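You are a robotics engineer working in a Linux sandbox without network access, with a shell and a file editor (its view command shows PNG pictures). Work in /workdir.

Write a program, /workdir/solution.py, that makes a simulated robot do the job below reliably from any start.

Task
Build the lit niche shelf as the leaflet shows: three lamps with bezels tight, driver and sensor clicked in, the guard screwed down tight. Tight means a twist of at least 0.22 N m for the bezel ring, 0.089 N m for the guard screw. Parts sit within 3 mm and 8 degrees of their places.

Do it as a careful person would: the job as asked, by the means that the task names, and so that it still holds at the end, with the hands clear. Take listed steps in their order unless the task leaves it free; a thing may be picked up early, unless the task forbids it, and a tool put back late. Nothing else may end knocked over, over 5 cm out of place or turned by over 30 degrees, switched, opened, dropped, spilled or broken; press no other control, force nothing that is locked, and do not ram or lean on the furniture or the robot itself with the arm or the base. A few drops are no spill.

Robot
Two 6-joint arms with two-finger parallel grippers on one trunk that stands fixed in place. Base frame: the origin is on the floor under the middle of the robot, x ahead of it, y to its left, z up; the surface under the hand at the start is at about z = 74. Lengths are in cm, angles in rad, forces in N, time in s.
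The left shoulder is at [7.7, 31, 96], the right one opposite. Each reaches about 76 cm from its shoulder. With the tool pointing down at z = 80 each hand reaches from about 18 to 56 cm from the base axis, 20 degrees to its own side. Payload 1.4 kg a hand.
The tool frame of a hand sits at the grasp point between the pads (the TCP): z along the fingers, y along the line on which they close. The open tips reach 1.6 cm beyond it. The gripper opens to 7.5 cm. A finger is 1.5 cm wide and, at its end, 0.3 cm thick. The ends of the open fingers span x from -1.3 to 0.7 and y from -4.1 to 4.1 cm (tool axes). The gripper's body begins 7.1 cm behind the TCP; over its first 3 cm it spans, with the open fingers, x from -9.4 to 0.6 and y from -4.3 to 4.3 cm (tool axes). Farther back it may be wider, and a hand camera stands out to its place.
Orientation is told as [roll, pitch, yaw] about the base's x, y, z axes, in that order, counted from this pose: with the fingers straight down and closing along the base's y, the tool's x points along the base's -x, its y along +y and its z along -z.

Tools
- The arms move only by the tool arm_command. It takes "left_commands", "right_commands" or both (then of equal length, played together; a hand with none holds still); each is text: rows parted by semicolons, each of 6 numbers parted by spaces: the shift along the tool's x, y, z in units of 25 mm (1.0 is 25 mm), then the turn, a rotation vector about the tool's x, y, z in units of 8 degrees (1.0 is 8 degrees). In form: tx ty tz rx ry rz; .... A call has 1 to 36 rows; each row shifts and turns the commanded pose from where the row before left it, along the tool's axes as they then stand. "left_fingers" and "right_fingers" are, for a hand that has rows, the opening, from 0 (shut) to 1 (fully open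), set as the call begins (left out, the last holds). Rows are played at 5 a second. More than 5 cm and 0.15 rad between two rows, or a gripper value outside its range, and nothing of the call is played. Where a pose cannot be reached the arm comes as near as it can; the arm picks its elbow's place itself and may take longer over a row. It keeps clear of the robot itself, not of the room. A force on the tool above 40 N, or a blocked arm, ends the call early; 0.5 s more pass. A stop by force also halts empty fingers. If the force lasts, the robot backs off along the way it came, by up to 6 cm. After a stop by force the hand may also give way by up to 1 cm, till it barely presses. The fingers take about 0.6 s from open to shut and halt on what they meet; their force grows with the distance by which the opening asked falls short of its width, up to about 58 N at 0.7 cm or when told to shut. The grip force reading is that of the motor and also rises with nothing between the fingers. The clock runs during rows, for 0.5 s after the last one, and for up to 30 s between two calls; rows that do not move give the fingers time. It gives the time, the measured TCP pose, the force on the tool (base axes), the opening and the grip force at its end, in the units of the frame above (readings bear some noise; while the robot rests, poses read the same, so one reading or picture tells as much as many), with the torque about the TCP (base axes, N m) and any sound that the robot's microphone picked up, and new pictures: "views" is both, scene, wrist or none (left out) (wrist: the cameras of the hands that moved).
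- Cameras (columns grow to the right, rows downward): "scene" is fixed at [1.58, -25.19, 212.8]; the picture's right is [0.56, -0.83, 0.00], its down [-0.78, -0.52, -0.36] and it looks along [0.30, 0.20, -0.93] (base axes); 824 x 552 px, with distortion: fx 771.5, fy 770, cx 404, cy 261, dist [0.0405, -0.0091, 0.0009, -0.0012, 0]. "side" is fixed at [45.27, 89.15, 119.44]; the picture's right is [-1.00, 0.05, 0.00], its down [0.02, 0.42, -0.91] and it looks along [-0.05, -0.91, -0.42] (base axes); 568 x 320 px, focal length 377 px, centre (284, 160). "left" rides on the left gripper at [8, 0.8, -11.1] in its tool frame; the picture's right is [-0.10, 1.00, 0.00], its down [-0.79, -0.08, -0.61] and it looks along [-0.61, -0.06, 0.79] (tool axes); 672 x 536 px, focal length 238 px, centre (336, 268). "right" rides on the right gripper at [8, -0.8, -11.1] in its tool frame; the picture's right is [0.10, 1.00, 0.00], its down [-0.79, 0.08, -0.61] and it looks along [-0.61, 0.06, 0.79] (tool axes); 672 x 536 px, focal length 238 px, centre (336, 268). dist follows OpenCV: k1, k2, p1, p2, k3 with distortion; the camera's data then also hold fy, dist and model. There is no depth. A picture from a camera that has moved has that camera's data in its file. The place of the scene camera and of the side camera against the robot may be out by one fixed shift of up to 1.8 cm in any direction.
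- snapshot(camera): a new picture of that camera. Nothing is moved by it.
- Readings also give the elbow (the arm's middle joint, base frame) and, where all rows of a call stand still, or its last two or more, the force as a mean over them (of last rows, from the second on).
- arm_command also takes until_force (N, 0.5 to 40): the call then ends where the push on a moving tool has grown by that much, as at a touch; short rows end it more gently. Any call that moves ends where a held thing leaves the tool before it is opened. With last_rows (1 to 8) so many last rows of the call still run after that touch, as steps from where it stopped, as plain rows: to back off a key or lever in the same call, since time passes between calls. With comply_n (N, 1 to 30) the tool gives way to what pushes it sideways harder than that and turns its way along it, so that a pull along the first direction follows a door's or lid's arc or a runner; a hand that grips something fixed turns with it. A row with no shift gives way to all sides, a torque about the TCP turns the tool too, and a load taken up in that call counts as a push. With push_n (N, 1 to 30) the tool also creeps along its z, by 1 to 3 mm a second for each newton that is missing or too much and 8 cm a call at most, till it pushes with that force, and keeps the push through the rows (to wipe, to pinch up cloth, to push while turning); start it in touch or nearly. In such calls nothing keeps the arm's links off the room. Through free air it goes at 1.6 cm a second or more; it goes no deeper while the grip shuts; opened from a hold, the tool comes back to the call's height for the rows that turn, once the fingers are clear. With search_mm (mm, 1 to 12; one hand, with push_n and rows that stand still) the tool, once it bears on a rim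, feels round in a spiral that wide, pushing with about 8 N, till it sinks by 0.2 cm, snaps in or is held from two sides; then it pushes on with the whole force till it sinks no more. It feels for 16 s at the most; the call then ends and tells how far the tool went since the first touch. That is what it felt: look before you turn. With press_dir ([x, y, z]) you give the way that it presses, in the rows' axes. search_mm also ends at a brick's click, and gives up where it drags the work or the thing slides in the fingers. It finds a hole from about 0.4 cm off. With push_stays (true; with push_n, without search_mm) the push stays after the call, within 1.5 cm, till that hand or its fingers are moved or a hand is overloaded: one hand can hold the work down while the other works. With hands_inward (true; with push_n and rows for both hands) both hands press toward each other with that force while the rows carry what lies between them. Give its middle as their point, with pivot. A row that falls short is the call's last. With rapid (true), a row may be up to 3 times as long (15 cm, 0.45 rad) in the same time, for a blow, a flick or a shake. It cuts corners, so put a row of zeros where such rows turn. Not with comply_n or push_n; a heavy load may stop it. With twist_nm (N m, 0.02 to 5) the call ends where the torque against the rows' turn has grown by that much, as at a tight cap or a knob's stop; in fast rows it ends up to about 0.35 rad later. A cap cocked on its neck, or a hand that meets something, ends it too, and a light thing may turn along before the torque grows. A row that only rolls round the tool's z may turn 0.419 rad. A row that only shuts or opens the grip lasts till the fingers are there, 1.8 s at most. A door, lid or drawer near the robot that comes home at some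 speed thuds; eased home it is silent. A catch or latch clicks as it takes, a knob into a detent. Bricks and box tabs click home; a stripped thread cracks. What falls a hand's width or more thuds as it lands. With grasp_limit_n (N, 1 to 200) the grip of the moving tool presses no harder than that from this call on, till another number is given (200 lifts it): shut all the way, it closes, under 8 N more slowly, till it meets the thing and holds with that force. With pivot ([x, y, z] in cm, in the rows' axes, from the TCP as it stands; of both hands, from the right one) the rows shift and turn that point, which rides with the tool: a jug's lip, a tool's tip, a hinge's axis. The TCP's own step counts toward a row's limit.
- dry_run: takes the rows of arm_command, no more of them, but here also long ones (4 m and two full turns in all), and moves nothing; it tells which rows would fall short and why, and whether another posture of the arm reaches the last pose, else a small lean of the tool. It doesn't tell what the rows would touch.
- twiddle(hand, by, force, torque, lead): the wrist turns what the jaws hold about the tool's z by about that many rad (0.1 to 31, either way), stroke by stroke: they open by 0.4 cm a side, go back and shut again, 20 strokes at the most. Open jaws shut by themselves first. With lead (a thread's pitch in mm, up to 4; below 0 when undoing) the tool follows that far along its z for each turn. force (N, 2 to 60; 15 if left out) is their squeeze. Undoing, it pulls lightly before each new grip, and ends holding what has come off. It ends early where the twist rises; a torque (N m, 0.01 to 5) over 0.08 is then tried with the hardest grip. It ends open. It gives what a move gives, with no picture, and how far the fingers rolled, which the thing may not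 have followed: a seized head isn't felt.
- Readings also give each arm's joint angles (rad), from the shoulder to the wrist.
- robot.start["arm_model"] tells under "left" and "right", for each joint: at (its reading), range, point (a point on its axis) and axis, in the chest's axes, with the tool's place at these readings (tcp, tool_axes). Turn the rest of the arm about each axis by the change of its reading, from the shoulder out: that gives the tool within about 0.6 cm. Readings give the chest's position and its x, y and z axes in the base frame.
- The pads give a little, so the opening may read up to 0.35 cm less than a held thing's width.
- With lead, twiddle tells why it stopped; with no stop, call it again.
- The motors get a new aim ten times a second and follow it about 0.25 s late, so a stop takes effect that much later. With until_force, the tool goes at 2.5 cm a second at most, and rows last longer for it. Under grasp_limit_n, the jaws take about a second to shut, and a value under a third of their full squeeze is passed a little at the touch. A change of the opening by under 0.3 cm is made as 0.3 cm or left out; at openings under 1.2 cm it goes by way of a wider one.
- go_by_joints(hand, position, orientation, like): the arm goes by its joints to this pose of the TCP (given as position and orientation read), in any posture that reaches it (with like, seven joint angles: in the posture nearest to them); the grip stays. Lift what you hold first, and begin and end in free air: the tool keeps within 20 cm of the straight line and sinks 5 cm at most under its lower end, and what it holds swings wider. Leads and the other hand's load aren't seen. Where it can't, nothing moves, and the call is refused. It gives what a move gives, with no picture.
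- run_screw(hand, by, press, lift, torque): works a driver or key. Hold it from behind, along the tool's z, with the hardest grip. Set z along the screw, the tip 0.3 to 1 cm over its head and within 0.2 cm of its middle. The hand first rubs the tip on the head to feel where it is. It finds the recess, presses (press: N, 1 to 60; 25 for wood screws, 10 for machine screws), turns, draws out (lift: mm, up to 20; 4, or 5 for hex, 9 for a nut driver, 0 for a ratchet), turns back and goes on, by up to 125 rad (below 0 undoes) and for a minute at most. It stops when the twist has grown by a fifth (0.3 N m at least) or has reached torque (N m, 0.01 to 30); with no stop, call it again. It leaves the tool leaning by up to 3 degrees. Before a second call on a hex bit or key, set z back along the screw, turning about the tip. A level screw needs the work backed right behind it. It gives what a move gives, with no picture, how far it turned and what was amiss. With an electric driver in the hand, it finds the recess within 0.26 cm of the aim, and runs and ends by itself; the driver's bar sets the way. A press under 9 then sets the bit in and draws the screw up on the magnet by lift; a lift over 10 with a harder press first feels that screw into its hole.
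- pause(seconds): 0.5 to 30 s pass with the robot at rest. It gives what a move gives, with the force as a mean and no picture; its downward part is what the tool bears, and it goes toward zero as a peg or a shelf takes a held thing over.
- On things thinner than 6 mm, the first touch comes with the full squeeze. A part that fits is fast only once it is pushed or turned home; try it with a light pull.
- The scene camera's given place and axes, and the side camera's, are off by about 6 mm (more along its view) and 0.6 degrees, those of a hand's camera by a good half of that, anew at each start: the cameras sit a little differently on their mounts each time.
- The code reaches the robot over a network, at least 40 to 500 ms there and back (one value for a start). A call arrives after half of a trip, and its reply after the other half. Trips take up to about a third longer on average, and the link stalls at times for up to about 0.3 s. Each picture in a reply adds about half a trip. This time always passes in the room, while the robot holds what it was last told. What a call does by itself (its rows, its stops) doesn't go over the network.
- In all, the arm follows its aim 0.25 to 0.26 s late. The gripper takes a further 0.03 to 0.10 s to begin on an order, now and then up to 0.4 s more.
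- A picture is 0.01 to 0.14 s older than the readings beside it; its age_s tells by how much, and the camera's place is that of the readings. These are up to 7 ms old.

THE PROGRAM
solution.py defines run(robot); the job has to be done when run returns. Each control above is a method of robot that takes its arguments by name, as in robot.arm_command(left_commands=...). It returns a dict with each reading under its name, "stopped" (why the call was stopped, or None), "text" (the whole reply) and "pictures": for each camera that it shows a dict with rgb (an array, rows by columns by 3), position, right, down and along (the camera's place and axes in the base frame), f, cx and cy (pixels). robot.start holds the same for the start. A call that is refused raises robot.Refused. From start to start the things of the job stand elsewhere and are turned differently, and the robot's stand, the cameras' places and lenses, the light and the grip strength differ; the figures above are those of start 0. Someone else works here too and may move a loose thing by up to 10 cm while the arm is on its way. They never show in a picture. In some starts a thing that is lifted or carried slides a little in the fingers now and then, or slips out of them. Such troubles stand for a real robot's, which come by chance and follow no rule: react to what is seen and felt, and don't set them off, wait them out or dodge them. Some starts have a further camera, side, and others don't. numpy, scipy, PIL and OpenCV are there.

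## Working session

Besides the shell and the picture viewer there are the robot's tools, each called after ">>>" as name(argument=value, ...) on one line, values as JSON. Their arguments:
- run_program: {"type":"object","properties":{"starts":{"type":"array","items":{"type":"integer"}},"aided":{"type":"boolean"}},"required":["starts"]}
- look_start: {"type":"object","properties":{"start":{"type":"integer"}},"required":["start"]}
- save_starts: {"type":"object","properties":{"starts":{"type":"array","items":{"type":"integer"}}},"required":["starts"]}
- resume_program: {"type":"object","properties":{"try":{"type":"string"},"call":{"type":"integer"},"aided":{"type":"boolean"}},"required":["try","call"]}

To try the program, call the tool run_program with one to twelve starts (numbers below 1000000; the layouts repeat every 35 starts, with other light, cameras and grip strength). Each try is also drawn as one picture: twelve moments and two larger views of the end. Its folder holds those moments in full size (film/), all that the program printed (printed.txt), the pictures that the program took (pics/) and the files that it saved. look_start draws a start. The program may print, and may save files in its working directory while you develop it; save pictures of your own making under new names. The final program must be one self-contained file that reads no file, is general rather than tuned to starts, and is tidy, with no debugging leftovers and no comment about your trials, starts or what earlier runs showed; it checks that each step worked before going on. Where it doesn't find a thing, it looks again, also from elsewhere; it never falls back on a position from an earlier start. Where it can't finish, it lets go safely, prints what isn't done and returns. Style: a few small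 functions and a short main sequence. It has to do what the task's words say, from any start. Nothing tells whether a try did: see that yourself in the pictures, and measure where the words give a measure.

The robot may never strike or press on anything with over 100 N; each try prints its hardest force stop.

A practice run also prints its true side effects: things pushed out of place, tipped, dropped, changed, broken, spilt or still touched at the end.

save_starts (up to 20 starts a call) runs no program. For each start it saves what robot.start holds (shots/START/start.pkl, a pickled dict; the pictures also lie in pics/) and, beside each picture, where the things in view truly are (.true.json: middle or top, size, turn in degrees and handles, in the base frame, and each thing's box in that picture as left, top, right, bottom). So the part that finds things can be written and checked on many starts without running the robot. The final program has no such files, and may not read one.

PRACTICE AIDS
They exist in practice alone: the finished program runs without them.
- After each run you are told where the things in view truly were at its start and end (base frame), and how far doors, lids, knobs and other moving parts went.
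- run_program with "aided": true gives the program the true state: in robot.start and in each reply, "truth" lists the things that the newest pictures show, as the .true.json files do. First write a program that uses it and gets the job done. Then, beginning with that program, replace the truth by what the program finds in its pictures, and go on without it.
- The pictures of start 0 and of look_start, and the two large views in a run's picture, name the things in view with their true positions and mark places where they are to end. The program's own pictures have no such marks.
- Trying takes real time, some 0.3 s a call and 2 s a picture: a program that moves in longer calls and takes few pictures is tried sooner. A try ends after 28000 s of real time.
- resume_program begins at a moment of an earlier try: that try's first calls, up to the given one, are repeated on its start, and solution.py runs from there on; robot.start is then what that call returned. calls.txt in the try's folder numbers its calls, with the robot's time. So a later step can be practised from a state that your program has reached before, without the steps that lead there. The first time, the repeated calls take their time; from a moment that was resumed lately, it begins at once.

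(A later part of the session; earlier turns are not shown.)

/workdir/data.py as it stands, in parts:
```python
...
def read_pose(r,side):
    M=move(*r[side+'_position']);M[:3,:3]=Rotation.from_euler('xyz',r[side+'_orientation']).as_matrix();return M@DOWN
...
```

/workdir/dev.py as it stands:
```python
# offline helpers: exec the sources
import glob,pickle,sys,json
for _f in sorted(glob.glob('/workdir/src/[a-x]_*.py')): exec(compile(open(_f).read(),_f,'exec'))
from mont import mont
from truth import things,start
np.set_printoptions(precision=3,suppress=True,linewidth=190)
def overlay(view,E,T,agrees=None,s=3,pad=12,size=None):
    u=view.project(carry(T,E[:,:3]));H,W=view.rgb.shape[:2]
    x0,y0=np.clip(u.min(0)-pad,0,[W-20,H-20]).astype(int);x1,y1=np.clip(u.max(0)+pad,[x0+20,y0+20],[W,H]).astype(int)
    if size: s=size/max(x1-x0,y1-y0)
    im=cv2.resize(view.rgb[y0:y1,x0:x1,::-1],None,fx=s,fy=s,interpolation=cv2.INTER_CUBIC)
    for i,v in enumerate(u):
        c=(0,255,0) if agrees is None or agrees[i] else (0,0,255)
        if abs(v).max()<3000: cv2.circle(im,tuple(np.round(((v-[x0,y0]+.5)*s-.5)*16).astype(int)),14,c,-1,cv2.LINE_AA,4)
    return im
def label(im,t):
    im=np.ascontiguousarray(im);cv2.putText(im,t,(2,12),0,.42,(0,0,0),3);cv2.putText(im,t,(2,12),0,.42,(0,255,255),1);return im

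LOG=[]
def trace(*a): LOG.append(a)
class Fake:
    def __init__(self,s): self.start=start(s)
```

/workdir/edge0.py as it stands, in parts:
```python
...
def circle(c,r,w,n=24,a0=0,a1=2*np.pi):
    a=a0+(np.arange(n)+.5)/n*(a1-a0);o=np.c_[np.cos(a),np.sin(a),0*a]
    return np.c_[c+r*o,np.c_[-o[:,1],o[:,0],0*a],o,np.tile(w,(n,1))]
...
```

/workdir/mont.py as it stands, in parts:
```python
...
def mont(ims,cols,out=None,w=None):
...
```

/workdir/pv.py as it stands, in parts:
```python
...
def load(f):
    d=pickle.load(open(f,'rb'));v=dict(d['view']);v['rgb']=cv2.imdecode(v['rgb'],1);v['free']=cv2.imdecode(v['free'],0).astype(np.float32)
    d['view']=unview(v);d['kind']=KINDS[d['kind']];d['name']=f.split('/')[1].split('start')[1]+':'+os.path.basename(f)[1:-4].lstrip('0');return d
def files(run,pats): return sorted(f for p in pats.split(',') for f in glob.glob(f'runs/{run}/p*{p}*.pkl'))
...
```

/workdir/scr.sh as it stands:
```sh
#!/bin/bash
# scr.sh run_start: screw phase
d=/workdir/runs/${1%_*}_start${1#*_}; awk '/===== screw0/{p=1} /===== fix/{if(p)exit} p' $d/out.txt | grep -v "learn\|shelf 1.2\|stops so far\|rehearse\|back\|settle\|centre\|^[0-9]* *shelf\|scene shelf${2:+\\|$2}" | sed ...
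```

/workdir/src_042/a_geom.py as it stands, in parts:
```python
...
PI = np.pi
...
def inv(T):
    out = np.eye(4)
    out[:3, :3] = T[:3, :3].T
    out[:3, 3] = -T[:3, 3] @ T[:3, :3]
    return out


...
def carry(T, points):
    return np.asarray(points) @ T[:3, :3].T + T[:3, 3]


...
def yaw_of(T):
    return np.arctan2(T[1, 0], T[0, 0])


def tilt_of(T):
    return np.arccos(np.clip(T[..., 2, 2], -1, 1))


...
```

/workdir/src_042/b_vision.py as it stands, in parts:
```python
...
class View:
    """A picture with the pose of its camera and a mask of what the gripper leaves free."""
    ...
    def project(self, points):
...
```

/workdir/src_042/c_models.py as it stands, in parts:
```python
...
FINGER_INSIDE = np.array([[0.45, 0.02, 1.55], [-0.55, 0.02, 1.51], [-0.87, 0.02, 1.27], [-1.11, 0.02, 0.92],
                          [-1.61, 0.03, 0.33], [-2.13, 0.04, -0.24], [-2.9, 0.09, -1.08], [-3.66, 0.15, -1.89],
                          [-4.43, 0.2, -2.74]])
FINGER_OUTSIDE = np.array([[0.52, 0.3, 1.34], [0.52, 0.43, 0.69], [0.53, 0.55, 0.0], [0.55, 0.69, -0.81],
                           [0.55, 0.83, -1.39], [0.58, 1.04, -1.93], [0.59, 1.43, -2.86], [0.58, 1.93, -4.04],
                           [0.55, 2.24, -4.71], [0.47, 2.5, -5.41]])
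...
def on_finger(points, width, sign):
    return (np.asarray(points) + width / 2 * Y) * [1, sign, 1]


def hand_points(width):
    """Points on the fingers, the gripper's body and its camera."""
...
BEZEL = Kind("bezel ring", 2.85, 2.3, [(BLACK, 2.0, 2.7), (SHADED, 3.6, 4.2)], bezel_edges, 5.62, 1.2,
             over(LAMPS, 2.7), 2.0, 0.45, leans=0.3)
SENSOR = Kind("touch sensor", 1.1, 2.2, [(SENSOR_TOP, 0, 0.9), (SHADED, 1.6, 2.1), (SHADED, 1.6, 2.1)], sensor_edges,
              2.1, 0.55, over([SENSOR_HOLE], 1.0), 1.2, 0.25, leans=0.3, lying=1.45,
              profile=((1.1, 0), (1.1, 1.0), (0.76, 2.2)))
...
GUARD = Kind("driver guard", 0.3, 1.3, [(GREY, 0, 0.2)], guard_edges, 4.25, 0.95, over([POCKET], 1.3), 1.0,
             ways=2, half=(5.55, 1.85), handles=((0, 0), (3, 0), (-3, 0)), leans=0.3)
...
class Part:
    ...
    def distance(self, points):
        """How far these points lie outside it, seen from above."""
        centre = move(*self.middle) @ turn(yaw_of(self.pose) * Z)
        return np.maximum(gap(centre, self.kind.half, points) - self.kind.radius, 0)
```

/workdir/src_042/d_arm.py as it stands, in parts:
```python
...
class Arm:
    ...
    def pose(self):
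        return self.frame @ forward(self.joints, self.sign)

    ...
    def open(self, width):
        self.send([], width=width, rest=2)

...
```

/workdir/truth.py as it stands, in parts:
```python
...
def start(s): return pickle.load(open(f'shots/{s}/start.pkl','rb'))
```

View /workdir/v/a.png

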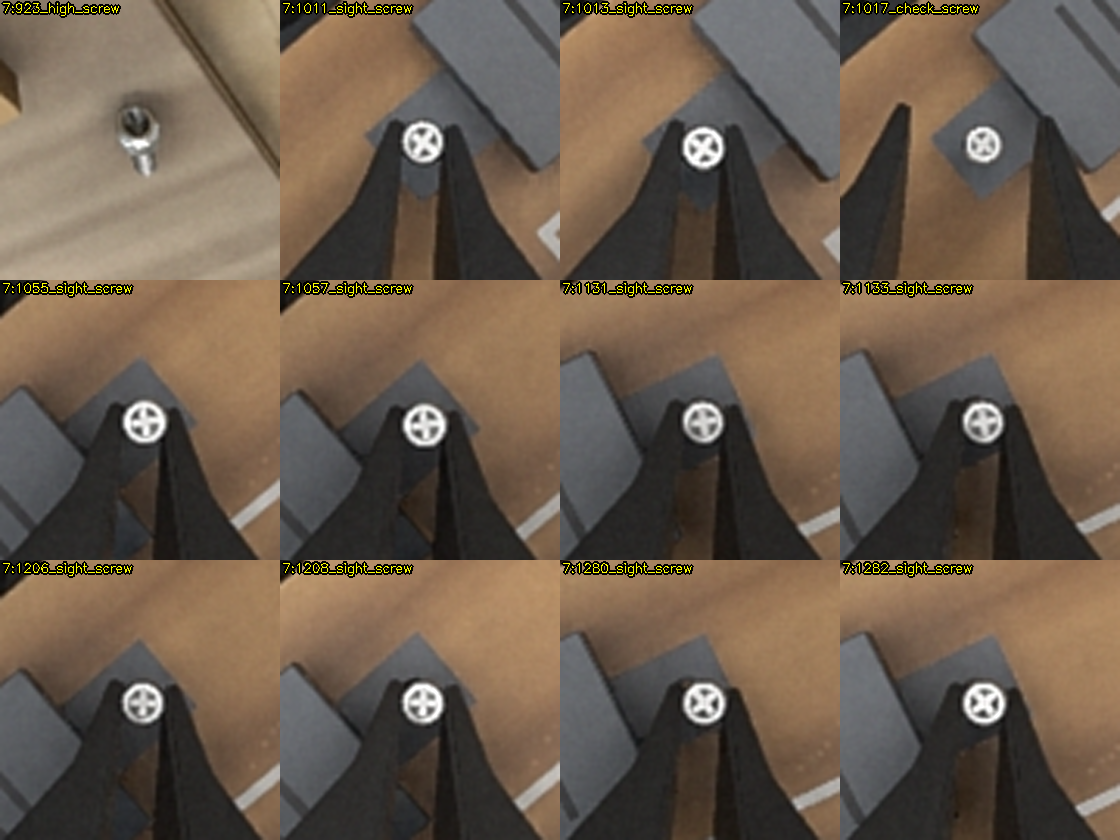

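```bash
cd /workdir && cat debug.py | head -80; cat data.py | head -40
```

```text
# ---- development only
import os, pickle, time, traceback
np.set_printoptions(precision=1, suppress=True, linewidth=200)
_out = open('out.txt', 'w'); _n = [0]; _calls = [0]; QUIET = set(); REPLAY = None; RIG = []; LIMIT = [4200]
def say(*a): print(f'{_calls[0]:4d}', *a, file=_out, flush=True)
def keep(name, obj):
    _n[0] += 1
    pickle.dump(obj, open(f'k{_n[0]:03d}_{name}.pkl', 'wb'))
def trace(what, *a):
    if what == 'send':
        r = a[0].reply
        extra = [l for l in r['text'].split('\n') if not l.startswith(('left_', 'right_', 'chest', 'time_s', 'stops so far')) and 'joints allow' not in l]
        if extra: say('   !', r['time_s'], a[0].side, extra)
    elif what == 'picture':
        name, arm, view, part = a
        d = dict(view.__dict__, image=None, rgb=cv2.imencode('.png', view.rgb, [cv2.IMWRITE_PNG_COMPRESSION, 1])[1], free=cv2.imencode('.png', view.free.astype(np.uint8))[1])
        pickle.dump(dict(view=d, hand=arm.pose, width=arm.width, side=arm.side, kind=part.kind.name, pose=part.pose, truth=arm.reply.get('truth'), shelf=RIG[0].shelf), open(f'p{_calls[0]:04d}_{name}_{part.kind.name.split()[-1]}.pkl', 'wb'))
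    elif what in QUIET: pass
    elif what.startswith('TROUBLE') and not isinstance(a[0], Trouble): say('   TROUBLE Error', traceback.format_exc())
    else: say('  ', what, *a)
class Tape:
    def __init__(self, robot):
        self.robot, self.file, self.old = robot, open('tape.pkl', 'wb'), []
        self.Refused = getattr(robot, 'Refused', Exception)
        if REPLAY:
            f = open(REPLAY[0] + '/tape.pkl', 'rb')
            try:
                while len(self.old) <= REPLAY[1]: self.old.append(pickle.load(f))
            except EOFError: pass
        self.start = self.serve('start', {})
    def serve(self, name, args):
        if self.old:
            was, old_args, reply = self.old.pop(0)
            assert was == name, (was, name, _calls[0])
            pickle.dump((was, old_args, reply), self.file); self.file.flush()
            for cam, p in reply.get('pictures', {}).items():
                p['rgb'] = cv2.imdecode(p['rgb'], 1)
            return reply
        reply = self.robot.start if name == 'start' else getattr(self.robot, name)(**args)
        light = dict(reply, pictures={c: dict(p, rgb=cv2.imencode('.png', p['rgb'], [cv2.IMWRITE_PNG_COMPRESSION, 1])[1]) for c, p in reply.get('pictures', {}).items()})
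        pickle.dump((name, args, light), self.file); self.file.flush()
        return reply
    def __getattr__(self, name):
        def call(**args):
            reply = self.serve(name, args); _calls[0] += 1
            if reply.get('time_s', 0) > LIMIT[0]: raise KeyError('time limit')
            return reply
        return call
from dev import *
KINDS={k.name:k for k in PARTS}
def tape0(d):
    f=open(d+'/tape.pkl','rb');out=[]
    try:
        while 1: out.append(pickle.load(f))
    except EOFError: return out
def pic(p): return dict(p,rgb=cv2.imdecode(p['rgb'],1))
def read_pose(r,side):
    M=move(*r[side+'_position']);M[:3,:3]=Rotation.from_euler('xyz',r[side+'_orientation']).as_matrix();return M@DOWN
def true_pose(t):
    k=KINDS.get(t['name']);T=move(*t['centre'][:2],t['foot_top_z'][1])@turn(np.radians(t['yaw'])*Z)
    return T@move(y=-.65) if k is HOUSING else T
def unview(d):
    v=View.__new__(View);v.__dict__=dict(d)
    v.image=cv2.GaussianBlur(v.rgb.astype(np.float32),(0,0),.6);return v
class Played:
    """offline robot that serves a tape"""
    Refused=KeyError
    def __init__(self,run):
        self.tape=tape0(glob.glob('runs/'+run)[0]);self.n=0;self.start=self.serve('start')
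    def serve(self,name):
        was,a,r=self.tape[self.n];assert was==name,(was,name,self.n);self.n+=1
        return dict(r,pictures={c:pic(p) for c,p in r.get('pictures',{}).items()})
    def __getattr__(self,name): return lambda **a:self.serve(name)
```

```bash
cd /workdir && cat src/f_rig.py src/e_scene.py
```

```text
# ---------------------------------------------------------------- both arms and what is known of the table

class Rig:
    """The arms, the shelf and the parts. A Kalman filter over the arms' errors and the shelf's place
    ties the arms and the cameras together."""

    def __init__(self, robot):
        self.robot = robot
        self.arms = [Arm(robot, side) for side in SIDES]
        self.state = np.r_[USUAL_ERRORS, USUAL_ERRORS, 0, 0, 0]
        self.doubt = block_diag(*[arm.first_doubt() for arm in self.arms], np.eye(3))
        self.scene_shift = np.zeros(3)
        self.fitted = []        # parts on the shelf, with their poses in its frame
        self.loose = []         # what the scene camera takes for parts, the likeliest first
        self.strays = []        # parts that were let go somewhere and should be looked for there first
        self.misses = []        # poses of the tool at which a grasp has failed
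        self.corners = []       # places beside which a tray has been pushed away
        self.edge = self.trays = self.clutter = self.bare = None

    @property
    def shelf(self):
        return move(*self.state[-3:-1], SHELF_TOP) @ turn(self.state[-1] * Z)

    def put_shelf(self, T, shift, angle):
        self.state[-3:] = *T[:2, 3], yaw_of(T)
        self.doubt[-3:], self.doubt[:, -3:] = 0, 0
        self.doubt[-3:, -3:] = np.diag([shift, shift, angle]) ** 2

    def set_state(self, state):
        self.state = state
        for arm, errors in zip(self.arms, state[:-3].reshape(2, -1)):
            arm.set_errors(errors)

    def learn(self, arm, seen, vagueness):
        """Take in that this arm's camera sees the shelf at the pose `seen`."""
        relative, before = inv(arm.pose) @ seen, self.state
        noise = (vagueness * np.diag([0.08, 0.08, 0.08, 0.004, 0.004, 0.002])) ** 2
        self.doubt += np.diag(([0.001] * 6 + [0.04] * 3 + [0] * 2) * 2 + [0.1, 0.1, 0.005]) ** 2

        def miss(state):
            self.set_state(state)
            return step_of(relative @ inv(self.shelf) @ arm.pose)

        state = before
        for _ in range(2):
            r = miss(state)
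            H = np.array([(r - miss(state + 1e-5 * e)) / 1e-5 for e in np.eye(len(state))]).T
            gain = self.doubt @ H.T @ np.linalg.inv(H @ self.doubt @ H.T + noise)
            state = before + gain @ (r + H @ (state - before))
        self.doubt = self.doubt - gain @ H @ self.doubt
        trace("learn", arm.side, miss(before) * [10, 10, 10, 57, 57, 57], miss(state) * [10, 10, 10, 57, 57, 57])
        self.set_state(state)

    def shelf_edges(self, eye):
        """The edges of the shelf and of the parts on it, as far as they are in sight."""
        edges = SHELF_EDGES
        for part in self.fitted:
            if part.kind is not SCREW:
                edges = unhidden(edges, eye, part.pose, part.kind.half, part.kind.radius + 0.15)
                edges = np.r_[edges, placed(part.pose, part.kind.edges(carry(inv(part.pose), eye)))]
        return edges

    def find_shelf(self, view, reach, angle):
        """The shelf as this picture shows it, searched within this many cm and rad of where it was."""
        step = max(0.12, reach / 14)
        poses = np.concatenate([shifted(self.shelf @ turn(a * Z), span(reach, step), span(reach, step))
                                for a in span(angle, 0.03)])
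        scores = edge_scores(view, self.shelf_edges(carry(inv(self.shelf), view.eye))[::3], poses, 1.5 + reach / 3)
        spread = [reach / 3] * 3 + [angle / 3] * 3
        fits = [Fit(view, self.shelf_edges, self.shelf, spread, (8, 6, 4, 3, 2, 2) if reach > 1.5 else (4, 3, 2), poses[k])
                for k in np.argsort(-scores)[:1 + 5 * (reach > 1.5)]]
        return max(fits, key=lambda fit: fit.score)

    def sight_shelf(self, arm, view, covered=None):
        """Learn from this picture of the arm's camera; gives the shelf's pose as that picture shows it."""
        view, covered = copy(view), Part(arm.load.kind, arm.pose @ arm.load.pose) if arm.load else covered
        if covered:
            view.free = view.free.copy()
            view.hide(carry(covered.pose, covered.kind.outline()), 4)
        for reach, angle, share, count in ((1.2, 0.03, 0.45, 35), (3, 0.12, 0.55, 60)):
            fit = self.find_shelf(view, reach, angle)
            trace("shelf", reach, fit.count, round(fit.share, 2))
            if fit.share > share and fit.count > count:
                relative = inv(arm.pose) @ fit.pose
                if norm((fit.pose - self.shelf)[:2, 3]) > 0.7 and self.trays:
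                    self.put_shelf(fit.pose, 0.5, 0.03)
                self.learn(arm, fit.pose, max(1, 140 / fit.count))
                return arm.pose @ relative
        raise Trouble("the shelf is not where it was")

    def nearest(self, point):
        return min(self.arms, key=lambda arm: norm(point[:2] - arm.shoulder))

    def use(self, arm):
        """Have the other arm stand aside."""
        for other in self.arms:
            if other is not arm:
                other.park()
        return arm

    def scene(self):
        self.use(None)
        view = View(self.robot.snapshot(camera="scene")["pictures"]["scene"])
        view.pose[:3, 3] += self.scene_shift
        for arm in self.arms:
            for points in arm.outline():
                view.hide(points)
        return Scene(view)

    def study_shelf(self, swings=(0.0, -0.7, 0.7)):
        for arm in self.arms:
            for swing in swings:
                self.use(arm).travel(arm.viewpoint(self.shelf[:3, 3], swing * arm.sign, 8), width=OPEN)
                self.sight_shelf(arm, arm.look())

    def calibrate(self):
        """Find the shelf and the table, and learn the arms' and the cameras' errors."""
        for arm in self.arms:
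            arm.calibrate_camera(self.robot.start["pictures"][arm.side])
        scene = self.scene()
        seen, edge = scene.shelf(self.shelf_edges), scene.table_edge()
        self.put_shelf(seen, 1.5, 0.015)
        self.study_shelf()
        self.scene_shift = (self.shelf - seen)[:3, 3]
        self.edge, *self.trays = [move(*self.scene_shift) @ T for T in [edge] + scene.trays(edge, seen)]

    def refind_shelf(self):
        seen = self.scene().shelf(self.shelf_edges, self.shelf)
        if norm(step_of(inv(self.shelf) @ seen) * [1, 1, 0, 0, 0, 15]) > 1.2:
            self.put_shelf(seen, 1.0, 0.02)
            self.study_shelf()

    def wanted(self, kind):
        return len(kind.seats) - sum(part.kind is kind for part in self.fitted)

    def on_shelf(self):
        return [Part(SHELF, self.shelf)] + [Part(part.kind, self.shelf @ part.pose) for part in self.fitted]

    def surface(self, point):
        """The height of what lies under a point: shelf, tray or table."""
        if gap(self.shelf, SHELF.half, point) == 0:
            return SHELF_TOP
        return TRAY_TOP if any(gap(T, TRAY, point) < 0.3 for T in self.trays) else TABLE

    def sweep(self):
        """The table as the hands' cameras show it from above."""
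        for arm in self.arms:
            for x, y in ((10, 18), (32, 18), (32, 42), (10, 42)):
                self.use(arm).travel(arm.viewpoint(carry(self.edge, [x, y * arm.sign, 0]), 0, 14), width=OPEN)
                yield Scene(arm.look())

    def survey(self, closely=False):
        """See where the loose parts may be and what else stands on the table."""
        scene, found = self.scene(), []
        shelf, *fitted = self.on_shelf()
        where = (carry(inv(self.edge), level(TABLE))[..., 0] > 0.5) & (FROM_SHOULDER < 77)
        for part in fitted:
            where &= part.distance(GRID) > 0.8
        for each in self.sweep() if closely else [scene]:
            for kind in filter(self.wanted, PARTS):
                for score, T in each.spots(kind, self.wanted(kind) + (12 if kind is SCREW else 2), where):
                    height = 0.5 if kind is SCREW else kind.height
                    T[:3, 3] = on_level(each.view, T[:3, 3], self.surface(T[:3, 3]) + height)
                    surface = self.surface(T[:3, 3])
                    found.append((score / (3 if surface == SHELF_TOP else 1.5 if surface > TABLE and kind is SCREW else 1), Part(kind, T)))
        self.loose = []
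        for _, part in sorted(found, key=lambda each: -each[0]):
            if all(other.kind is not part.kind or other.distance(part.middle) > 0.5 for other in self.loose):
                self.loose.append(part)
        self.clutter = scene.clutter() * where * (shelf.distance(GRID) > 2.5)
        self.bare = where & (likeness(scene.tones, SHADED) > 0.3) & scene.free

    def likely(self):
        return [part for kind in PARTS for part in [p for p in self.loose if p.kind is kind][:self.wanted(kind)]]


# ---------------------------------------------------------------- the table as the scene camera shows it

CELL = 0.25
GRID = np.stack(np.meshgrid(np.arange(8, 86, CELL), np.arange(-68, 68, CELL), indexing="ij"), -1)
FROM_SHOULDER = norm(abs(GRID) - [6, 30])
TRAY, TRAY_TOP, TRAYS_APART = (14.65, 12.85), TABLE + 0.9, 63
# The wooden holders on the left and the right tray: middle of the top, half sides, radius.
SENSOR_CUP = (-1.5, -8.1, 1.2)
HOLDERS = ([((-9.2, y, 1.5), (0, 0), 3.1) for y in (-9, 0, 9)] + [((1.3, y, 0.9), (1.2, 1.7), 0) for y in (-9, 0, 9)],
           [((-1.8, y, 0.9), (2.2, 0.4), 0) for y in (3.3, 8.7)]
           + [(SENSOR_CUP, (0, 0), 1.3), ((11.4, -9.2, 0.5), (1.15, 2.9), 0)])


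def level(z, points=GRID):
    return np.concatenate([points, np.full(points.shape[:-1] + (1,), z)], -1)


def cells(points):
    """Column and row of the grid for these points."""
    return (points[..., 1::-1] - GRID[0, 0, ::-1]) / CELL


def disc(radius):
    return cv2.getStructuringElement(cv2.MORPH_ELLIPSE, (2 * round(radius / CELL) + 1,) * 2)


def tone(rgb, wood):
    """Lightness, blueness and greenness over those of the table's wood."""
    r, g, b = np.moveaxis(np.log((rgb + 8) / (wood + 8)), -1, 0)
    return np.stack([g, b - r, g - (r + b) / 2], -1).astype(np.float32)


def likeness(tones, colour):
    return np.exp(-(((tones[..., :2] - colour[:2]) / colour[2:]) ** 2).sum(-1)).astype(np.float32)


def peaks(scores, apart, least, most):
    """Row and column of the highest places that lie this many cells apart, best first."""
    scores, found = scores.copy(), []
    while len(found) < most and scores.max() > least:
        found.append(np.unravel_index(np.argmax(scores), scores.shape))
        cv2.circle(scores, (int(found[-1][1]), int(found[-1][0])), int(apart), 0, -1)
    return found


def on_level(view, point, z):
    """Where the line of sight through this point meets a height."""
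    return view.eye + (point - view.eye) * (z - view.eye[2]) / (point[2] - view.eye[2])


def tray_scores(lightness, shown, yaw):
    """How well a tray with this turn fits each cell, by the step or the thin shadow along its edges."""
    spin = cv2.getRotationMatrix2D(cells(np.array([45.0, 0])).tolist(), -np.degrees(yaw), 1)
    turned, shown = (cv2.warpAffine(image, spin, image.shape[::-1]) for image in (lightness, shown))
    n, m, score = round(TRAY[0] / CELL), round(TRAY[1] / CELL), 0
    for axis, along, off in ((0, (2 * m, 1), n), (1, (1, 2 * n), m)):
        for way in (-1, 1):
            inside, outside = np.roll(turned, 2 * way, axis), np.roll(turned, -2 * way, axis)
            line_like = np.clip(np.minimum(inside, outside) - turned, -0.02, 0.06)
            step_like = np.clip(outside - inside, -0.02, 0.1)
            score = score + np.roll(cv2.blur((line_like + 0.3 * step_like) * shown, along), -way * off, axis)
    return cv2.warpAffine(score, cv2.invertAffineTransform(spin), score.shape[::-1])


class Scene:
    """One picture, laid flat over the table."""
    LEVEL = 76.6

    def __init__(self, view):
        self.view = view
        pixels = view.project(level(self.LEVEL))
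        rgb, self.free = sample(view.image, pixels), sample(view.free, pixels) > 0.9
        warm = self.free & (gap(move(52), (17, 55), GRID) == 0) & (abs(rgb[..., 2] / (rgb[..., 0] + 1) - 0.68) < 0.14)
        self.wood = np.median(rgb[warm & (rgb[..., 1] > np.percentile(rgb[warm, 1], 25))], 0)
        self.tones = tone(rgb, self.wood)

    def clutter(self):
        """Where something other than wood stands."""
        odd = ((self.tones[..., 1] > 0.2) | (self.tones[..., 0] < -0.7)) & self.free
        return cv2.morphologyEx(odd.astype(np.uint8), cv2.MORPH_OPEN, disc(0.75))

    def specks(self):
        """How much each cell looks like a small bit of metal that lies alone on wood."""
        around = [(cv2.medianBlur(np.clip(100 * self.tones[..., k] + 128, 0, 255).astype(np.uint8), 13) - 128.0) / 100
                  for k in (0, 1)]
        lighter, bluer = self.tones[..., 0] - around[0], self.tones[..., 1] - np.maximum(around[1], -0.03)
        metal = cv2.GaussianBlur(np.maximum(bluer, 0) + 0.25 * abs(lighter) * (bluer > 0.02), (0, 0), 1.2)
        ring = cv2.circle(np.zeros((19, 19)), (9, 9), 6, 1, 2)
        bare = cv2.erode((self.free & (self.clutter() == 0) & (around[0] > -0.65)).astype(np.uint8), disc(1.0))
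        return (metal - 3 * cv2.filter2D(metal, -1, ring / ring.sum())) * bare

    def spots(self, kind, most, where=True):
        """Poses where the colours are those of this kind of thing, with their scores, best first."""
        if kind is SCREW:
            scores = 6 * self.specks() * where
            return [(scores[at], move(*GRID[at], self.LEVEL)) for at in peaks(scores, 1.0 / CELL, 0.2, most)]
        size = max(kind.half) + kind.radius + 2
        local = np.stack(np.meshgrid(span(size, CELL), span(size, CELL), indexing="ij"), -1)
        yaws = np.arange(0, PI, 0.08) if any(kind.half) else [0.0]
        maps = [(likeness(self.tones, colour) * self.free, inner, outer) for colour, inner, outer in kind.looks]
        scores = np.ones((len(yaws),) + self.free.shape, np.float32)
        for score, yaw in zip(scores, yaws):
            distance = gap(turn(yaw * Z), kind.half, local)
            for like, inner, outer in maps:
                zone = ((distance >= inner) & (distance <= outer)).astype(np.float32)
                seen = cv2.filter2D(self.free.astype(np.float32), -1, zone / zone.sum())
                score *= np.maximum(cv2.filter2D(like, -1, zone / zone.sum()), 0) / np.maximum(seen, 0.7)
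        best = scores.max(0) ** (1 / len(maps)) * where
        return [(best[at], move(*GRID[at], self.LEVEL) @ turn(yaws[np.argmax(scores[:, at[0], at[1]])] * Z))
                for at in peaks(best, (1.5 * kind.radius + 1.2 * max(kind.half)) / CELL, 0.15, most)]

    def search(self, edges, poses, blur, spread):
        """The best fit of a flat model near the best of these poses."""
        scores = np.concatenate([edge_scores(self.view, edges, some, blur) for some in np.array_split(poses, 20)])
        best = poses[np.argmax(scores)]
        return Fit(self.view, lambda eye: edges, best, [spread, spread, 0.01, 1e-4, 1e-4, 0.03], (3, 2, 2))

    def shelf(self, model, last=None):
        """The shelf's pose, for a model of its edges: where it was seen last, or wherever its colour shows."""
        spots = [T @ turn(a * Z) @ move(z=SHELF_TOP - self.LEVEL) for _, T in self.spots(SHELF, 1) for a in (0, PI)]
        for guesses in filter(len, ([last] * (last is not None), spots)):
            poses = [shifted(T @ turn(a * Z), span(2.4, 0.3), span(2.4, 0.3)) for T in guesses for a in span(0.16, 0.04)]
            fit = self.search(model(1000 * Z)[::2], np.concatenate(poses), 1.5, 1.0)
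            trace("scene shelf", fit.share)
            if fit.share > (0.45 if guesses is spots else 0.55):
                return fit.pose
        raise Trouble("the shelf is not in sight")

    def table_edge(self):
        """A pose on the table's near edge, with x pointing over the table."""
        poses = np.concatenate([shifted(move(25, 0, TABLE) @ turn(a * Z), span(14, 0.4), [0]) for a in span(0.075, 0.015)])
        strips = [np.c_[np.full(56, x), span(55, 2)[:56], np.zeros(56)] for x in (-2, -0.6, 0.6, 2)]
        pixels = self.view.project(np.array([carry_all(poses, strip) for strip in strips]))
        wooden = likeness(tone(sample(self.view.image, pixels), self.wood), TABLE_WOOD)
        rise = (wooden[2:].mean(0) - wooden[:2].mean(0)) * (sample(self.view.free, pixels).min(0) > 0.9)
        return poses[np.argmax(rise.sum(1))]

    def trays(self, edge, shelf):
        """The two trays, which stand left and right of the shelf behind the table's edge."""
        pixels, yaws = self.view.project(level(TRAY_TOP)), span(0.14, 0.0175)
        lightness = tone(sample(self.view.image, pixels), self.wood)[..., 0]
        shown = (sample(self.view.free, pixels) > 0.9) & (gap(shelf, SHELF.half, GRID) > 2.0)
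        scores = np.array([tray_scores(lightness, cv2.erode(shown.astype(np.uint8), disc(0.5)), yaw) for yaw in yaws])
        best = scores.max(0) + (gap(edge @ move(TRAY[0] + 7), (4, 50), GRID) == 0)
        with_partner = best + np.roll(cv2.dilate(best, np.ones((round(8 / CELL),) * 2)), round(TRAYS_APART / CELL), 1)
        left = peaks(with_partner * (GRID[..., 1] > 10), 1, 0, 1)[0]
        right = peaks(best * (gap(move(*GRID[left]) @ move(y=-TRAYS_APART), (4, 4), GRID) == 0), 1, 0, 1)[0]
        return [move(*GRID[at], TRAY_TOP) @ turn(yaws[np.argmax(scores[:, at[0], at[1]])] * Z) for at in (left, right)]
```

```bash
cd /workdir && cat > t68.py <<'E'
from pv import *
import re
def dense(width):
    out=[]
    for s in (-1,1):
        for o in (FINGER_INSIDE,FINGER_INSIDE+.3*Y,FINGER_OUTSIDE):
            p=on_finger(np.r_[o,[[-7,o[-1,1],-5.5]]] if o is not FINGER_OUTSIDE else o,width,s);out+= [np.linspace(a,b,8) for a,b in zip(p,p[1:])]
    body=np.array([[x,y,-7.1] for x in np.linspace(-9.4,.6,21) for y in np.linspace(-4.3,4.3,19)])
    return np.vstack(out),body
things=[('guard',Part(GUARD,GUARD.seats[0])),('sensor',Part(SENSOR,SENSOR.seats[0]))]+[('bezel',Part(BEZEL,s)) for s in BEZEL.seats]
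for run,pats in [a.split(':') for a in sys.argv[1:]]:
  for f in files('042_start'+run,','.join(p+'_sight' for p in pats.split(','))):
    d=load(f);H=inv(d['shelf'])@d['hand'];s=''
    for nm,P in zip(('fing','body'),dense(d['width'])):
        P=carry(H,P);s+=f' | {nm} shelf {P[:,2].min():.2f}'
        for n,t in things:
            for m in (0.01,):
                k=t.distance(P)<m
                if k.any(): s+=f' {n} {P[k,2].min()-t.pose[2,3]:.2f}'
    print(d['name'],d['side'],'tool',H[:3,3].round(1),'yaw',np.degrees(yaw_of(H)).round(),'tilt',np.degrees(PI-tilt_of(H)).round(),s)
E
python3 t68.py 7:1008,1013,1053,1057,1128,1133,1203,1208,1277,1282
```

```text
7:1008_sight_screw right tool [-10.8   3.8   2.4] yaw 45.0 tilt 36.0  | fing shelf 0.83 | body shelf 2.59 bezel 3.71
7:1013_sight_screw right tool [-11.2   4.    2.1] yaw 45.0 tilt 36.0  | fing shelf 0.59 | body shelf 2.42 bezel 4.10
7:1053_sight_screw right tool [3.9 3.7 2.8] yaw 45.0 tilt 30.0  | fing shelf 1.22 guard 0.37 bezel 0.73 | body shelf 4.17 guard 6.39 bezel 2.05
7:1057_sight_screw right tool [3.5 4.1 2.8] yaw 45.0 tilt 30.0  | fing shelf 1.24 guard 0.17 bezel 0.92 | body shelf 4.26 guard 6.21 bezel 2.09
7:1128_sight_screw right tool [4.3 3.7 2.8] yaw 60.0 tilt 30.0  | fing shelf 1.20 guard 3.69 bezel 0.59 | body shelf 4.29 guard 7.71 bezel 1.59
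7:1133_sight_screw right tool [3.8 4.  2.9] yaw 60.0 tilt 30.0  | fing shelf 1.27 guard 0.39 bezel 0.64 | body shelf 4.30 guard 7.50 bezel 1.62
7:1203_sight_screw right tool [3.8 3.8 2.8] yaw 45.0 tilt 30.0  | fing shelf 1.26 guard 0.38 bezel 0.78 | body shelf 4.29 guard 6.50 bezel 2.09
7:1208_sight_screw right tool [3.6 4.2 2.8] yaw 45.0 tilt 30.0  | fing shelf 1.24 guard 0.21 bezel 0.93 | body shelf 4.27 guard 5.96 bezel 1.85
7:1277_sight_screw right tool [4.2 3.6 2.9] yaw 60.0 tilt 30.0  | fing shelf 1.32 guard 3.67 bezel 0.66 | body shelf 4.32 guard 7.78 bezel 1.88
7:1282_sight_screw right tool [3.8 4.  2.9] yaw 60.0 tilt 30.0  | fing shelf 1.30 guard 0.45 bezel 0.63 | body shelf 4.27 guard 7.51 bezel 1.58
```

```bash
cd /workdir && for s in 5 15 20 31 34; do echo "== $s"; ./scr.sh 042_$s "load\|track\|examine\|shove" 120 | awk '/off seat/{printf "%s:%s ", $1,$6; n=1; next} {if(n)print ""; n=0; print}' | grep -v "shut\|^$" | sed 's/direct.*hand tilt/ht/; s/(array.*//' | cut -c1-120; done
```

```text
== 5
 854 ===== screw0 at 1921 05:46:18 cpu 111
 861 plan [69.8 -36.5 74.6] tilt 80.0 right ht 40.0 
 869 lowered [-0.3 -0.6 2.8 -0.1 0.1 0.1]
 884 plan [51.1 -14.2 74.6] tilt 80.0 left ht 51.0 None
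 894 lowered [1.9 -0.3 8.7 -0.4 -0.3 -0.]
904:1.9] 908:-0.4] 
 912 check [-0.1 -0.3 0.] 0.04151821484740026 [-0. -0. -0.]
 912 ## screw0 OK 142
 912 ===== screw1 at 2063 05:48:41 cpu 121
 934 plan [59.3 -41.9 75.5] tilt 80.0 right ht 22.0 
 942 lowered [1.2 -0.8 4.6 -0. -0.3 -0.2]
 957 plan [50.8 -14.6 74.6] tilt 80.0 left ht 45.0 None
 967 lowered [-0.1 -1.8 6. -0.1 -0.1 0.2]
977:16.1] 
 981 ! 2241.0 left [' the force on the tool passed its limit at 40 N (the readings are from after the stop); ']
 981 TROUBLE the left arm was stopped:  the force on the tool passed its limit at 40 N (the readings are from after the 
 999 plan [39.1 -19.4 75.2] tilt 80.0 right ht 2.0 
1007 lowered [1. 1.3 2. 0.4 -0.1 -0.2]
1022 plan [33.3 -22.5 74.4] tilt 80.0 left ht 44.0 None
1033 lowered [0.4 0.6 0.3 0.3 0.2 -0.3]
1043:13.7] 1048:17.3] 1053:17.6] 1058:18.7] 
1062 ! 2438.8 left [' the force on the tool passed its limit at 41 N (the readings are from after the stop); ']
1062 TROUBLE the left arm was stopped:  the force on the tool passed its limit at 41 N (the readings are from after the 
1078 plan [50.9 13.6 76.1] tilt 80.0 left ht 44.0 None
1086 lowered [-0.8 -0.4 4.2 0.1 -0.2 0.2]
1091 TROUBLE the shelf is not where it was
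1123 plan [50.5 15.9 75.2] tilt 80.0 left ht 44.0 None
1131 lowered [-1.8 -0.1 4.1 -0.1 0.2 -0.1]
1141:14.9] 1146:15.8] 1151:15.5] 1156:15.7] 1161:14.8] 1166:14.6] 
1170 ! 2703.8 left [' the force on the tool passed its limit at 40 N (the readings are from after the stop); ']
1170 TROUBLE the left arm was stopped:  the force on the tool passed its limit at 40 N (the readings are from after the 
1181 ## screw1 FAILED the left arm was stopped:  the force on the tool passed its limit at 40 N (the readings are from a
== 15
 789 ===== screw0 at 1695 05:41:40 cpu 97
 796 plan [75.4 -29.2 74.8] tilt 80.0 right ht 50.0 None
 810 plan [74.4 -28.8 75.1] tilt 80.0 right ht 50.0 None
 822 plan [72.7 -29.4 74.7] tilt 80.0 right ht 48.0 
 834 plan [70.8 -29.6 75.] tilt 80.0 right ht 42.0 
 842 lowered [0.8 -0.5 3.5 0. -0.1 -0.]
 843 TROUBLE the fingers did not get the guard screw
 858 plan [46.2 -36.1 75.4] tilt 80.0 right ht 44.0 None
 866 lowered [1.5 0.1 4.7 0. -0.6 0.1]
878:5.1] 882:3.] 
 886 check [-0.7 0.5 0.] -0.04094478188264361 [-0. 0. 0.]
 886 ## screw0 OK 249
 886 ===== screw1 at 1944 05:45:23 cpu 120
 935 plan [73.7 -28.9 75.4] tilt 80.0 right ht 48.0 
 993 plan [72.2 -28.7 75.4] tilt 80.0 right ht 48.0 
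1045 plan [70.9 -28.8 75.5] tilt 80.0 right ht 48.0 
1057 plan [69.5 -29.4 74.7] tilt 80.0 right ht 34.0 
1065 lowered [0.3 -1.5 11.4 -0.2 0. 0.1]
1065 TROUBLE the fingers met something beside the guard screw
1112 plan [68.8 -29.3 75.3] tilt 80.0 right ht 42.0 
1120 lowered [1.2 0. 8.8 0.1 -0.2 0.2]
1138 plan [41.5 21.8 75.4] tilt 80.0 left ht 44.0 None
1145 lowered [1.4 -0. 4.2 -0.2 -0.8 -0.2]
1157:15.7] 1162:13.7] 
1166 check [-5.6 0.8 0.] -0.05474529960721952 [-0. -0. -0.]
1166 TROUBLE the does not sit right
1394 TROUBLE no loose is in sight
1600 TROUBLE no loose is in sight
1606 ## screw1 FAILED no loose is in sight
== 20
 857 ===== screw0 at 1895 05:47:48 cpu 119
 876 plan [40.9 -34.6 74.7] tilt 80.0 right ht 2.0 
 884 lowered [0.3 -0.3 8.6 0.1 0.1 0.]
 885 TROUBLE the fingers did not get the guard screw
 896 plan [40.9 -35.1 74.5] tilt 80.0 right ht 28.0 
 903 lowered [0.7 -0.1 12.4 -0. -0.3 0.2]
 903 TROUBLE the fingers met something beside the guard screw
 914 plan [71.3 -25.1 74.7] tilt 80.0 right ht 42.0 
 922 lowered [-0.6 -1.2 0.1 0. -0.2 -0.3]
 923 TROUBLE the fingers did not get the guard screw
 934 plan [74. -23. 75.2] tilt 80.0 right ht 48.0 
 946 plan [71.9 -23.1 74.7] tilt 80.0 right ht 42.0 
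 954 lowered [-0. -0.3 2.9 0.1 0.1 0.1]
 955 TROUBLE the fingers did not get the guard screw
 961 ## screw0 FAILED the fingers did not get the guard screw
 961 ===== screw1 at 2132 05:50:42 cpu 144
 966 plan [72.1 -20.9 74.7] tilt 80.0 right ht 46.0 
 974 lowered [1.8 -0.3 3.9 -0.2 -0.4 -0.1]
 988 plan [45.4 9.7 74.7] tilt 80.0 left ht 44.0 None
 996 lowered [0.8 -0. 3.5 -0.1 -0.1 0.1]
1005:17.] 1010:13.5] 
1014 check [-6.3 -1.9 0.] -0.3776869218926038 [0. -0. -0.]
1014 TROUBLE the does not sit right
1073 plan [40.8 -35.2 74.4] tilt 80.0 right ht 0.0 
1081 lowered [0.4 -0.2 11.7 0.2 0.2 -0.1]
1081 TROUBLE the fingers met something beside the guard screw
1136 plan [40.9 -35.2 74.4] tilt 80.0 right ht 0.0 
1144 lowered [-0.1 0.8 11.7 0.4 0.1 -0.1]
1144 TROUBLE the fingers met something beside the guard screw
1193 plan [40.8 -35.2 74.4] tilt 80.0 right ht 0.0 
1201 lowered [1.4 0. 3.4 0. -0.2 -0.1]
1217 plan [37.1 -16.3 75.2] tilt 80.0 left ht 44.0 None
1227 lowered [0.4 0.8 -0.2 0.1 0.2 0.1]
1236:15.8] 1241:14.3] 
1245 check [-6.2 -0.3 0.] -0.04980436555129586 [-0. 0. 0.]
1245 TROUBLE the does not sit right
1251 ## screw1 FAILED the does not sit right
1251 ===== end at 2835 06:03:23 cpu 214
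== 31
1003 ===== screw0 at 2176 05:50:40 cpu 206
1010 plan [61.6 -32.3 74.6] tilt 80.0 right ht 44.0 None
1018 lowered [-0.1 0.3 3. 0.1 -0.3 0.3]
1028:2.4] 1033:-0.4] 
1037 check [0.1 -0.4 0.] -0.005577571144783633 [-0. -0. -0.]
1037 ## screw0 OK 74
1037 ===== screw1 at 2250 05:52:11 cpu 212
1050 plan [54.6 -40.4 75.] tilt 80.0 right ht 50.0 None
1058 lowered [0.5 -1.2 6.1 0. 0.4 -0.2]
1068:6.4] 1073:6.] 1078:6.1] 1082:5.4] 1087:6.7] 1092:5.1] 
1094 ! 2381.7 right ['heard: thud']
1095 ! 2382.8 right ['heard: thud']
1096 check [-6.2 -3.6 0.] -0.8239097716041499 [0. -0. -0.]
1096 TROUBLE the does not sit right
1122 ! 2439.8 left [' the force on the tool passed its limit at 40 N (the readings are from after the stop); ']
1122 TROUBLE the left arm was stopped:  the force on the tool passed its limit at 40 N (the readings are from after the 
1364 TROUBLE no loose is in sight
1458 plan [30.9 -3.8 76.7] tilt 80.0 right ht 29.0 
1458 TROUBLE no hand reaches far enough
1464 ## screw1 FAILED no hand reaches far enough
== 34
 963 ===== screw0 at 2274 06:06:30 cpu 216
 970 plan [78.5 -37.6 74.5] tilt 80.0 left ht 148.0 None
 982 plan [75.7 -37.5 74.5] tilt 80.0 right ht 46.0 
 994 plan [74.8 -37.2 74.3] tilt 80.0 right ht 48.0 
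1006 plan [72.8 -35. 75.] tilt 80.0 right ht 42.0 
1018 plan [70.9 -36.1 74.5] tilt 80.0 right ht 42.0 
1026 lowered [1.8 -1.8 5.1 -0.4 -0.3 -0.1]
1027 TROUBLE the fingers did not get the guard screw
1038 plan [36.5 -41.5 75.3] tilt 80.0 right ht 2.0 
1046 lowered [0.5 -0.5 9.6 -0.1 -0. -0.1]
1046 TROUBLE the fingers met something beside the guard screw
1057 plan [36.6 -41.5 75.2] tilt 80.0 right ht 28.0 
1064 lowered [-0.2 0.2 12. 0.2 -0.3 -0.1]
1064 TROUBLE the fingers met something beside the guard screw
1075 plan [72.2 -35.8 75.] tilt 80.0 right ht 48.0 
1137 plan [35.2 -41.9 75.2] tilt 80.0 right ht 45.0 None
1145 lowered [4.8 0.7 8.4 0.9 -1.6 0.2]
1146 TROUBLE the fingers did not get the guard screw
1152 ## screw0 FAILED the fingers did not get the guard screw
1152 ===== screw1 at 2724 06:11:47 cpu 258
1261 plan [35.4 -40.2 74.4] tilt 80.0 right ht 44.0 None
1269 lowered [1.5 -0.8 6.2 -0.5 -0.9 -0.3]
1280:-0.1] 1285:0.1] 1289:-1.] 1294:-0.3] 1299:-1.] 1304:-1.] 1309:-0.3] 1313:-0.5] 1318:-1.] 
1318 TROUBLE the does not go in
1334 plan [50.2 -16.3 74.6] tilt 80.0 right ht 50.0 None
1342 lowered [-0.7 0. 5.4 0.4 0. -0.2]
1352:7.2] 1357:7.9] 1362:7.4] 1367:7.2] 1371:5.3] 
1375 check [4.7 3.9 0.] 0.28463691076183295 [-0. -0. 0.]
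1375 TROUBLE the does not sit right
1440 plan [73.2 -34.4 74.7] tilt 80.0 right ht 48.0 
1448 lowered [1.8 -0.2 3.1 0.2 -0.3 0.1]
1449 TROUBLE the fingers did not get the guard screw
1464 plan [75.8 -33.7 75.] tilt 80.0 right ht 44.0 
1528 plan [73.9 -33.2 75.2] tilt 80.0 right ht 48.0 
1540 plan [72.5 -31.9 75.2] tilt 80.0 right ht 48.0 
1548 lowered [2.4 -2.1 7.9 -0.2 -0.6 -0.1]
1563 plan [40.4 -20.5 75.5] tilt 80.0 left ht 44.0 None
1574 lowered [0.5 0.9 4.2 0. 0.1 -0.]
1583:1.1] 1588:-1.5] 
1592 check [-0.1 -0.4 0.] -0.025410021673479832 [0. -0. 0.]
1592 ## screw1 OK 1034
```

```bash
cd /workdir && python3 t68.py 5:0904,0908,0977,1048,1053,1146 15:0882,1157,1162 20:1005,1010,1241 0:1449,1454,1220 31:1033,1073,1078 34:1285,1294,1357,1588 | cut -c1-190
```

```text
5:904_sight_screw left tool [-11.5   5.5   2.6] yaw -60.0 tilt 30.0  | fing shelf 1.02 | body shelf 4.02
5:908_sight_screw left tool [-11.    5.7   2.4] yaw -60.0 tilt 30.0  | fing shelf 0.81 | body shelf 3.79
5:977_sight_screw left tool [5.3 4.  3.5] yaw 149.0 tilt 37.0  | fing shelf 1.93 | body shelf 3.48 sensor 7.27 bezel 2.20
5:1048_sight_screw left tool [4.6 3.8 3.9] yaw 149.0 tilt 37.0  | fing shelf 2.30 | body shelf 3.84 sensor 7.30 bezel 1.99
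5:1053_sight_screw left tool [4.7 3.9 3.8] yaw 149.0 tilt 37.0  | fing shelf 2.26 | body shelf 3.81 sensor 7.28 bezel 1.89
5:1146_sight_screw left tool [3.9 3.7 3.8] yaw 120.0 tilt 36.0  | fing shelf 2.26 guard 1.55 bezel 1.06 | body shelf 3.86 bezel 1.19
15:882_sight_screw right tool [-11.2   4.4   2.4] yaw 29.0 tilt 37.0  | fing shelf 0.84 | body shelf 2.42
15:1157_sight_screw left tool [5.  3.8 3.7] yaw 134.0 tilt 36.0  | fing shelf 2.09 bezel 0.93 | body shelf 3.80 sensor 8.05 bezel 1.57
15:1162_sight_screw left tool [4.5 3.9 3.5] yaw 134.0 tilt 36.0  | fing shelf 1.91 bezel 0.69 | body shelf 3.56 sensor 7.88 bezel 0.97
20:1005_sight_screw left tool [4.8 3.7 3.5] yaw 134.0 tilt 36.0  | fing shelf 1.90 bezel 0.72 | body shelf 3.54 sensor 7.81 bezel 1.08
20:1010_sight_screw left tool [4.6 3.3 3.1] yaw 134.0 tilt 35.0  | fing shelf 1.54 bezel 0.37 | body shelf 3.40 sensor 7.85 bezel 1.16
20:1241_sight_screw left tool [4.5 3.8 3.4] yaw 135.0 tilt 36.0  | fing shelf 1.86 bezel 0.66 | body shelf 3.56 sensor 7.85 bezel 0.96
0:1220_sight_screw right tool [-11.3   4.3   2.7] yaw 29.0 tilt 36.0  | fing shelf 1.16 | body shelf 2.79
0:1449_sight_screw left tool [4.9 4.  3.6] yaw 134.0 tilt 36.0  | fing shelf 2.06 bezel 0.88 | body shelf 3.77 sensor 8.04 bezel 1.21
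0:1454_sight_screw left tool [4.6 3.9 3.4] yaw 134.0 tilt 36.0  | fing shelf 1.84 bezel 0.61 | body shelf 3.49 sensor 7.81 bezel 0.89
31:1033_sight_screw right tool [-11.2   4.1   2.4] yaw 45.0 tilt 36.0  | fing shelf 0.81 | body shelf 2.61 bezel 4.29
31:1073_sight_screw right tool [3.7 3.9 2.8] yaw 60.0 tilt 30.0  | fing shelf 1.23 guard 0.27 bezel 0.60 | body shelf 4.23 guard 7.43 bezel 1.82
31:1078_sight_screw right tool [3.7 4.  2.9] yaw 60.0 tilt 30.0  | fing shelf 1.28 guard 0.36 bezel 0.64 | body shelf 4.27 guard 7.47 bezel 1.61
34:1285_sight_screw right tool [4.8 5.5 2.1] yaw -135.0 tilt 36.0  | fing shelf 0.58 | body shelf 2.24 sensor 6.59
34:1294_sight_screw right tool [5.  5.6 2.1] yaw -135.0 tilt 37.0  | fing shelf 0.56 | body shelf 2.21 sensor 6.57
34:1357_sight_screw right tool [3.8 3.7 3.2] yaw 46.0 tilt 30.0  | fing shelf 1.57 guard 0.70 bezel 1.01 | body shelf 4.51 guard 6.69 bezel 2.53
34:1588_sight_screw left tool [5.  4.3 2.1] yaw 150.0 tilt 36.0  | fing shelf 0.60 | body shelf 2.42 sensor 5.82 bezel 0.30
```

```bash
cd /workdir && ls runs/042_start5/film runs/042_start5/pics 2>/dev/null | head -20; cat > t69.py <<'E'
from data import *
import PIL.Image as I, json
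ims=[]
for s in (0,3,6,9,12,15):
    try: st=pickle.load(open(f'shots/{s}/start.pkl','rb'))
    except Exception as e: continue
    if 'side' not in st['pictures']: continue
    v=View(st['pictures']['side']);H=read_pose(st,'left');u=v.project(carry(H,np.array([-2,0,-6.]))).astype(int)
    h=70;c=np.pad(v.rgb,((h,h),(h,h),(0,0)))[u[1]:u[1]+2*h,u[0]:u[0]+2*h,::-1];k=4
    im=cv2.resize(c,None,fx=k,fy=k,interpolation=cv2.INTER_CUBIC)
    for p in v.project(carry(H,hand_points(7.5))): cv2.circle(im,tuple(int(x) for x in (p-u+h+.5)*k),2,(0,255,0),-1)
    ims.append(im)
mont(ims[:2],2,'v/a.png')
E
rm -f v/a.png; python3 t69.py
```

```text
runs/042_start5/film:
00_0s.png
01_111s.png
02_398s.png
03_676s.png
04_876s.png
05_1335s.png
06_1597s.png
07_1983s.png
08_2273s.png
09_2464s.png
10_3029s.png
11_3259s.png

runs/042_start5/pics:
000_left.json
000_left.png
000_right.json
000_right.png
000_scene.json
```

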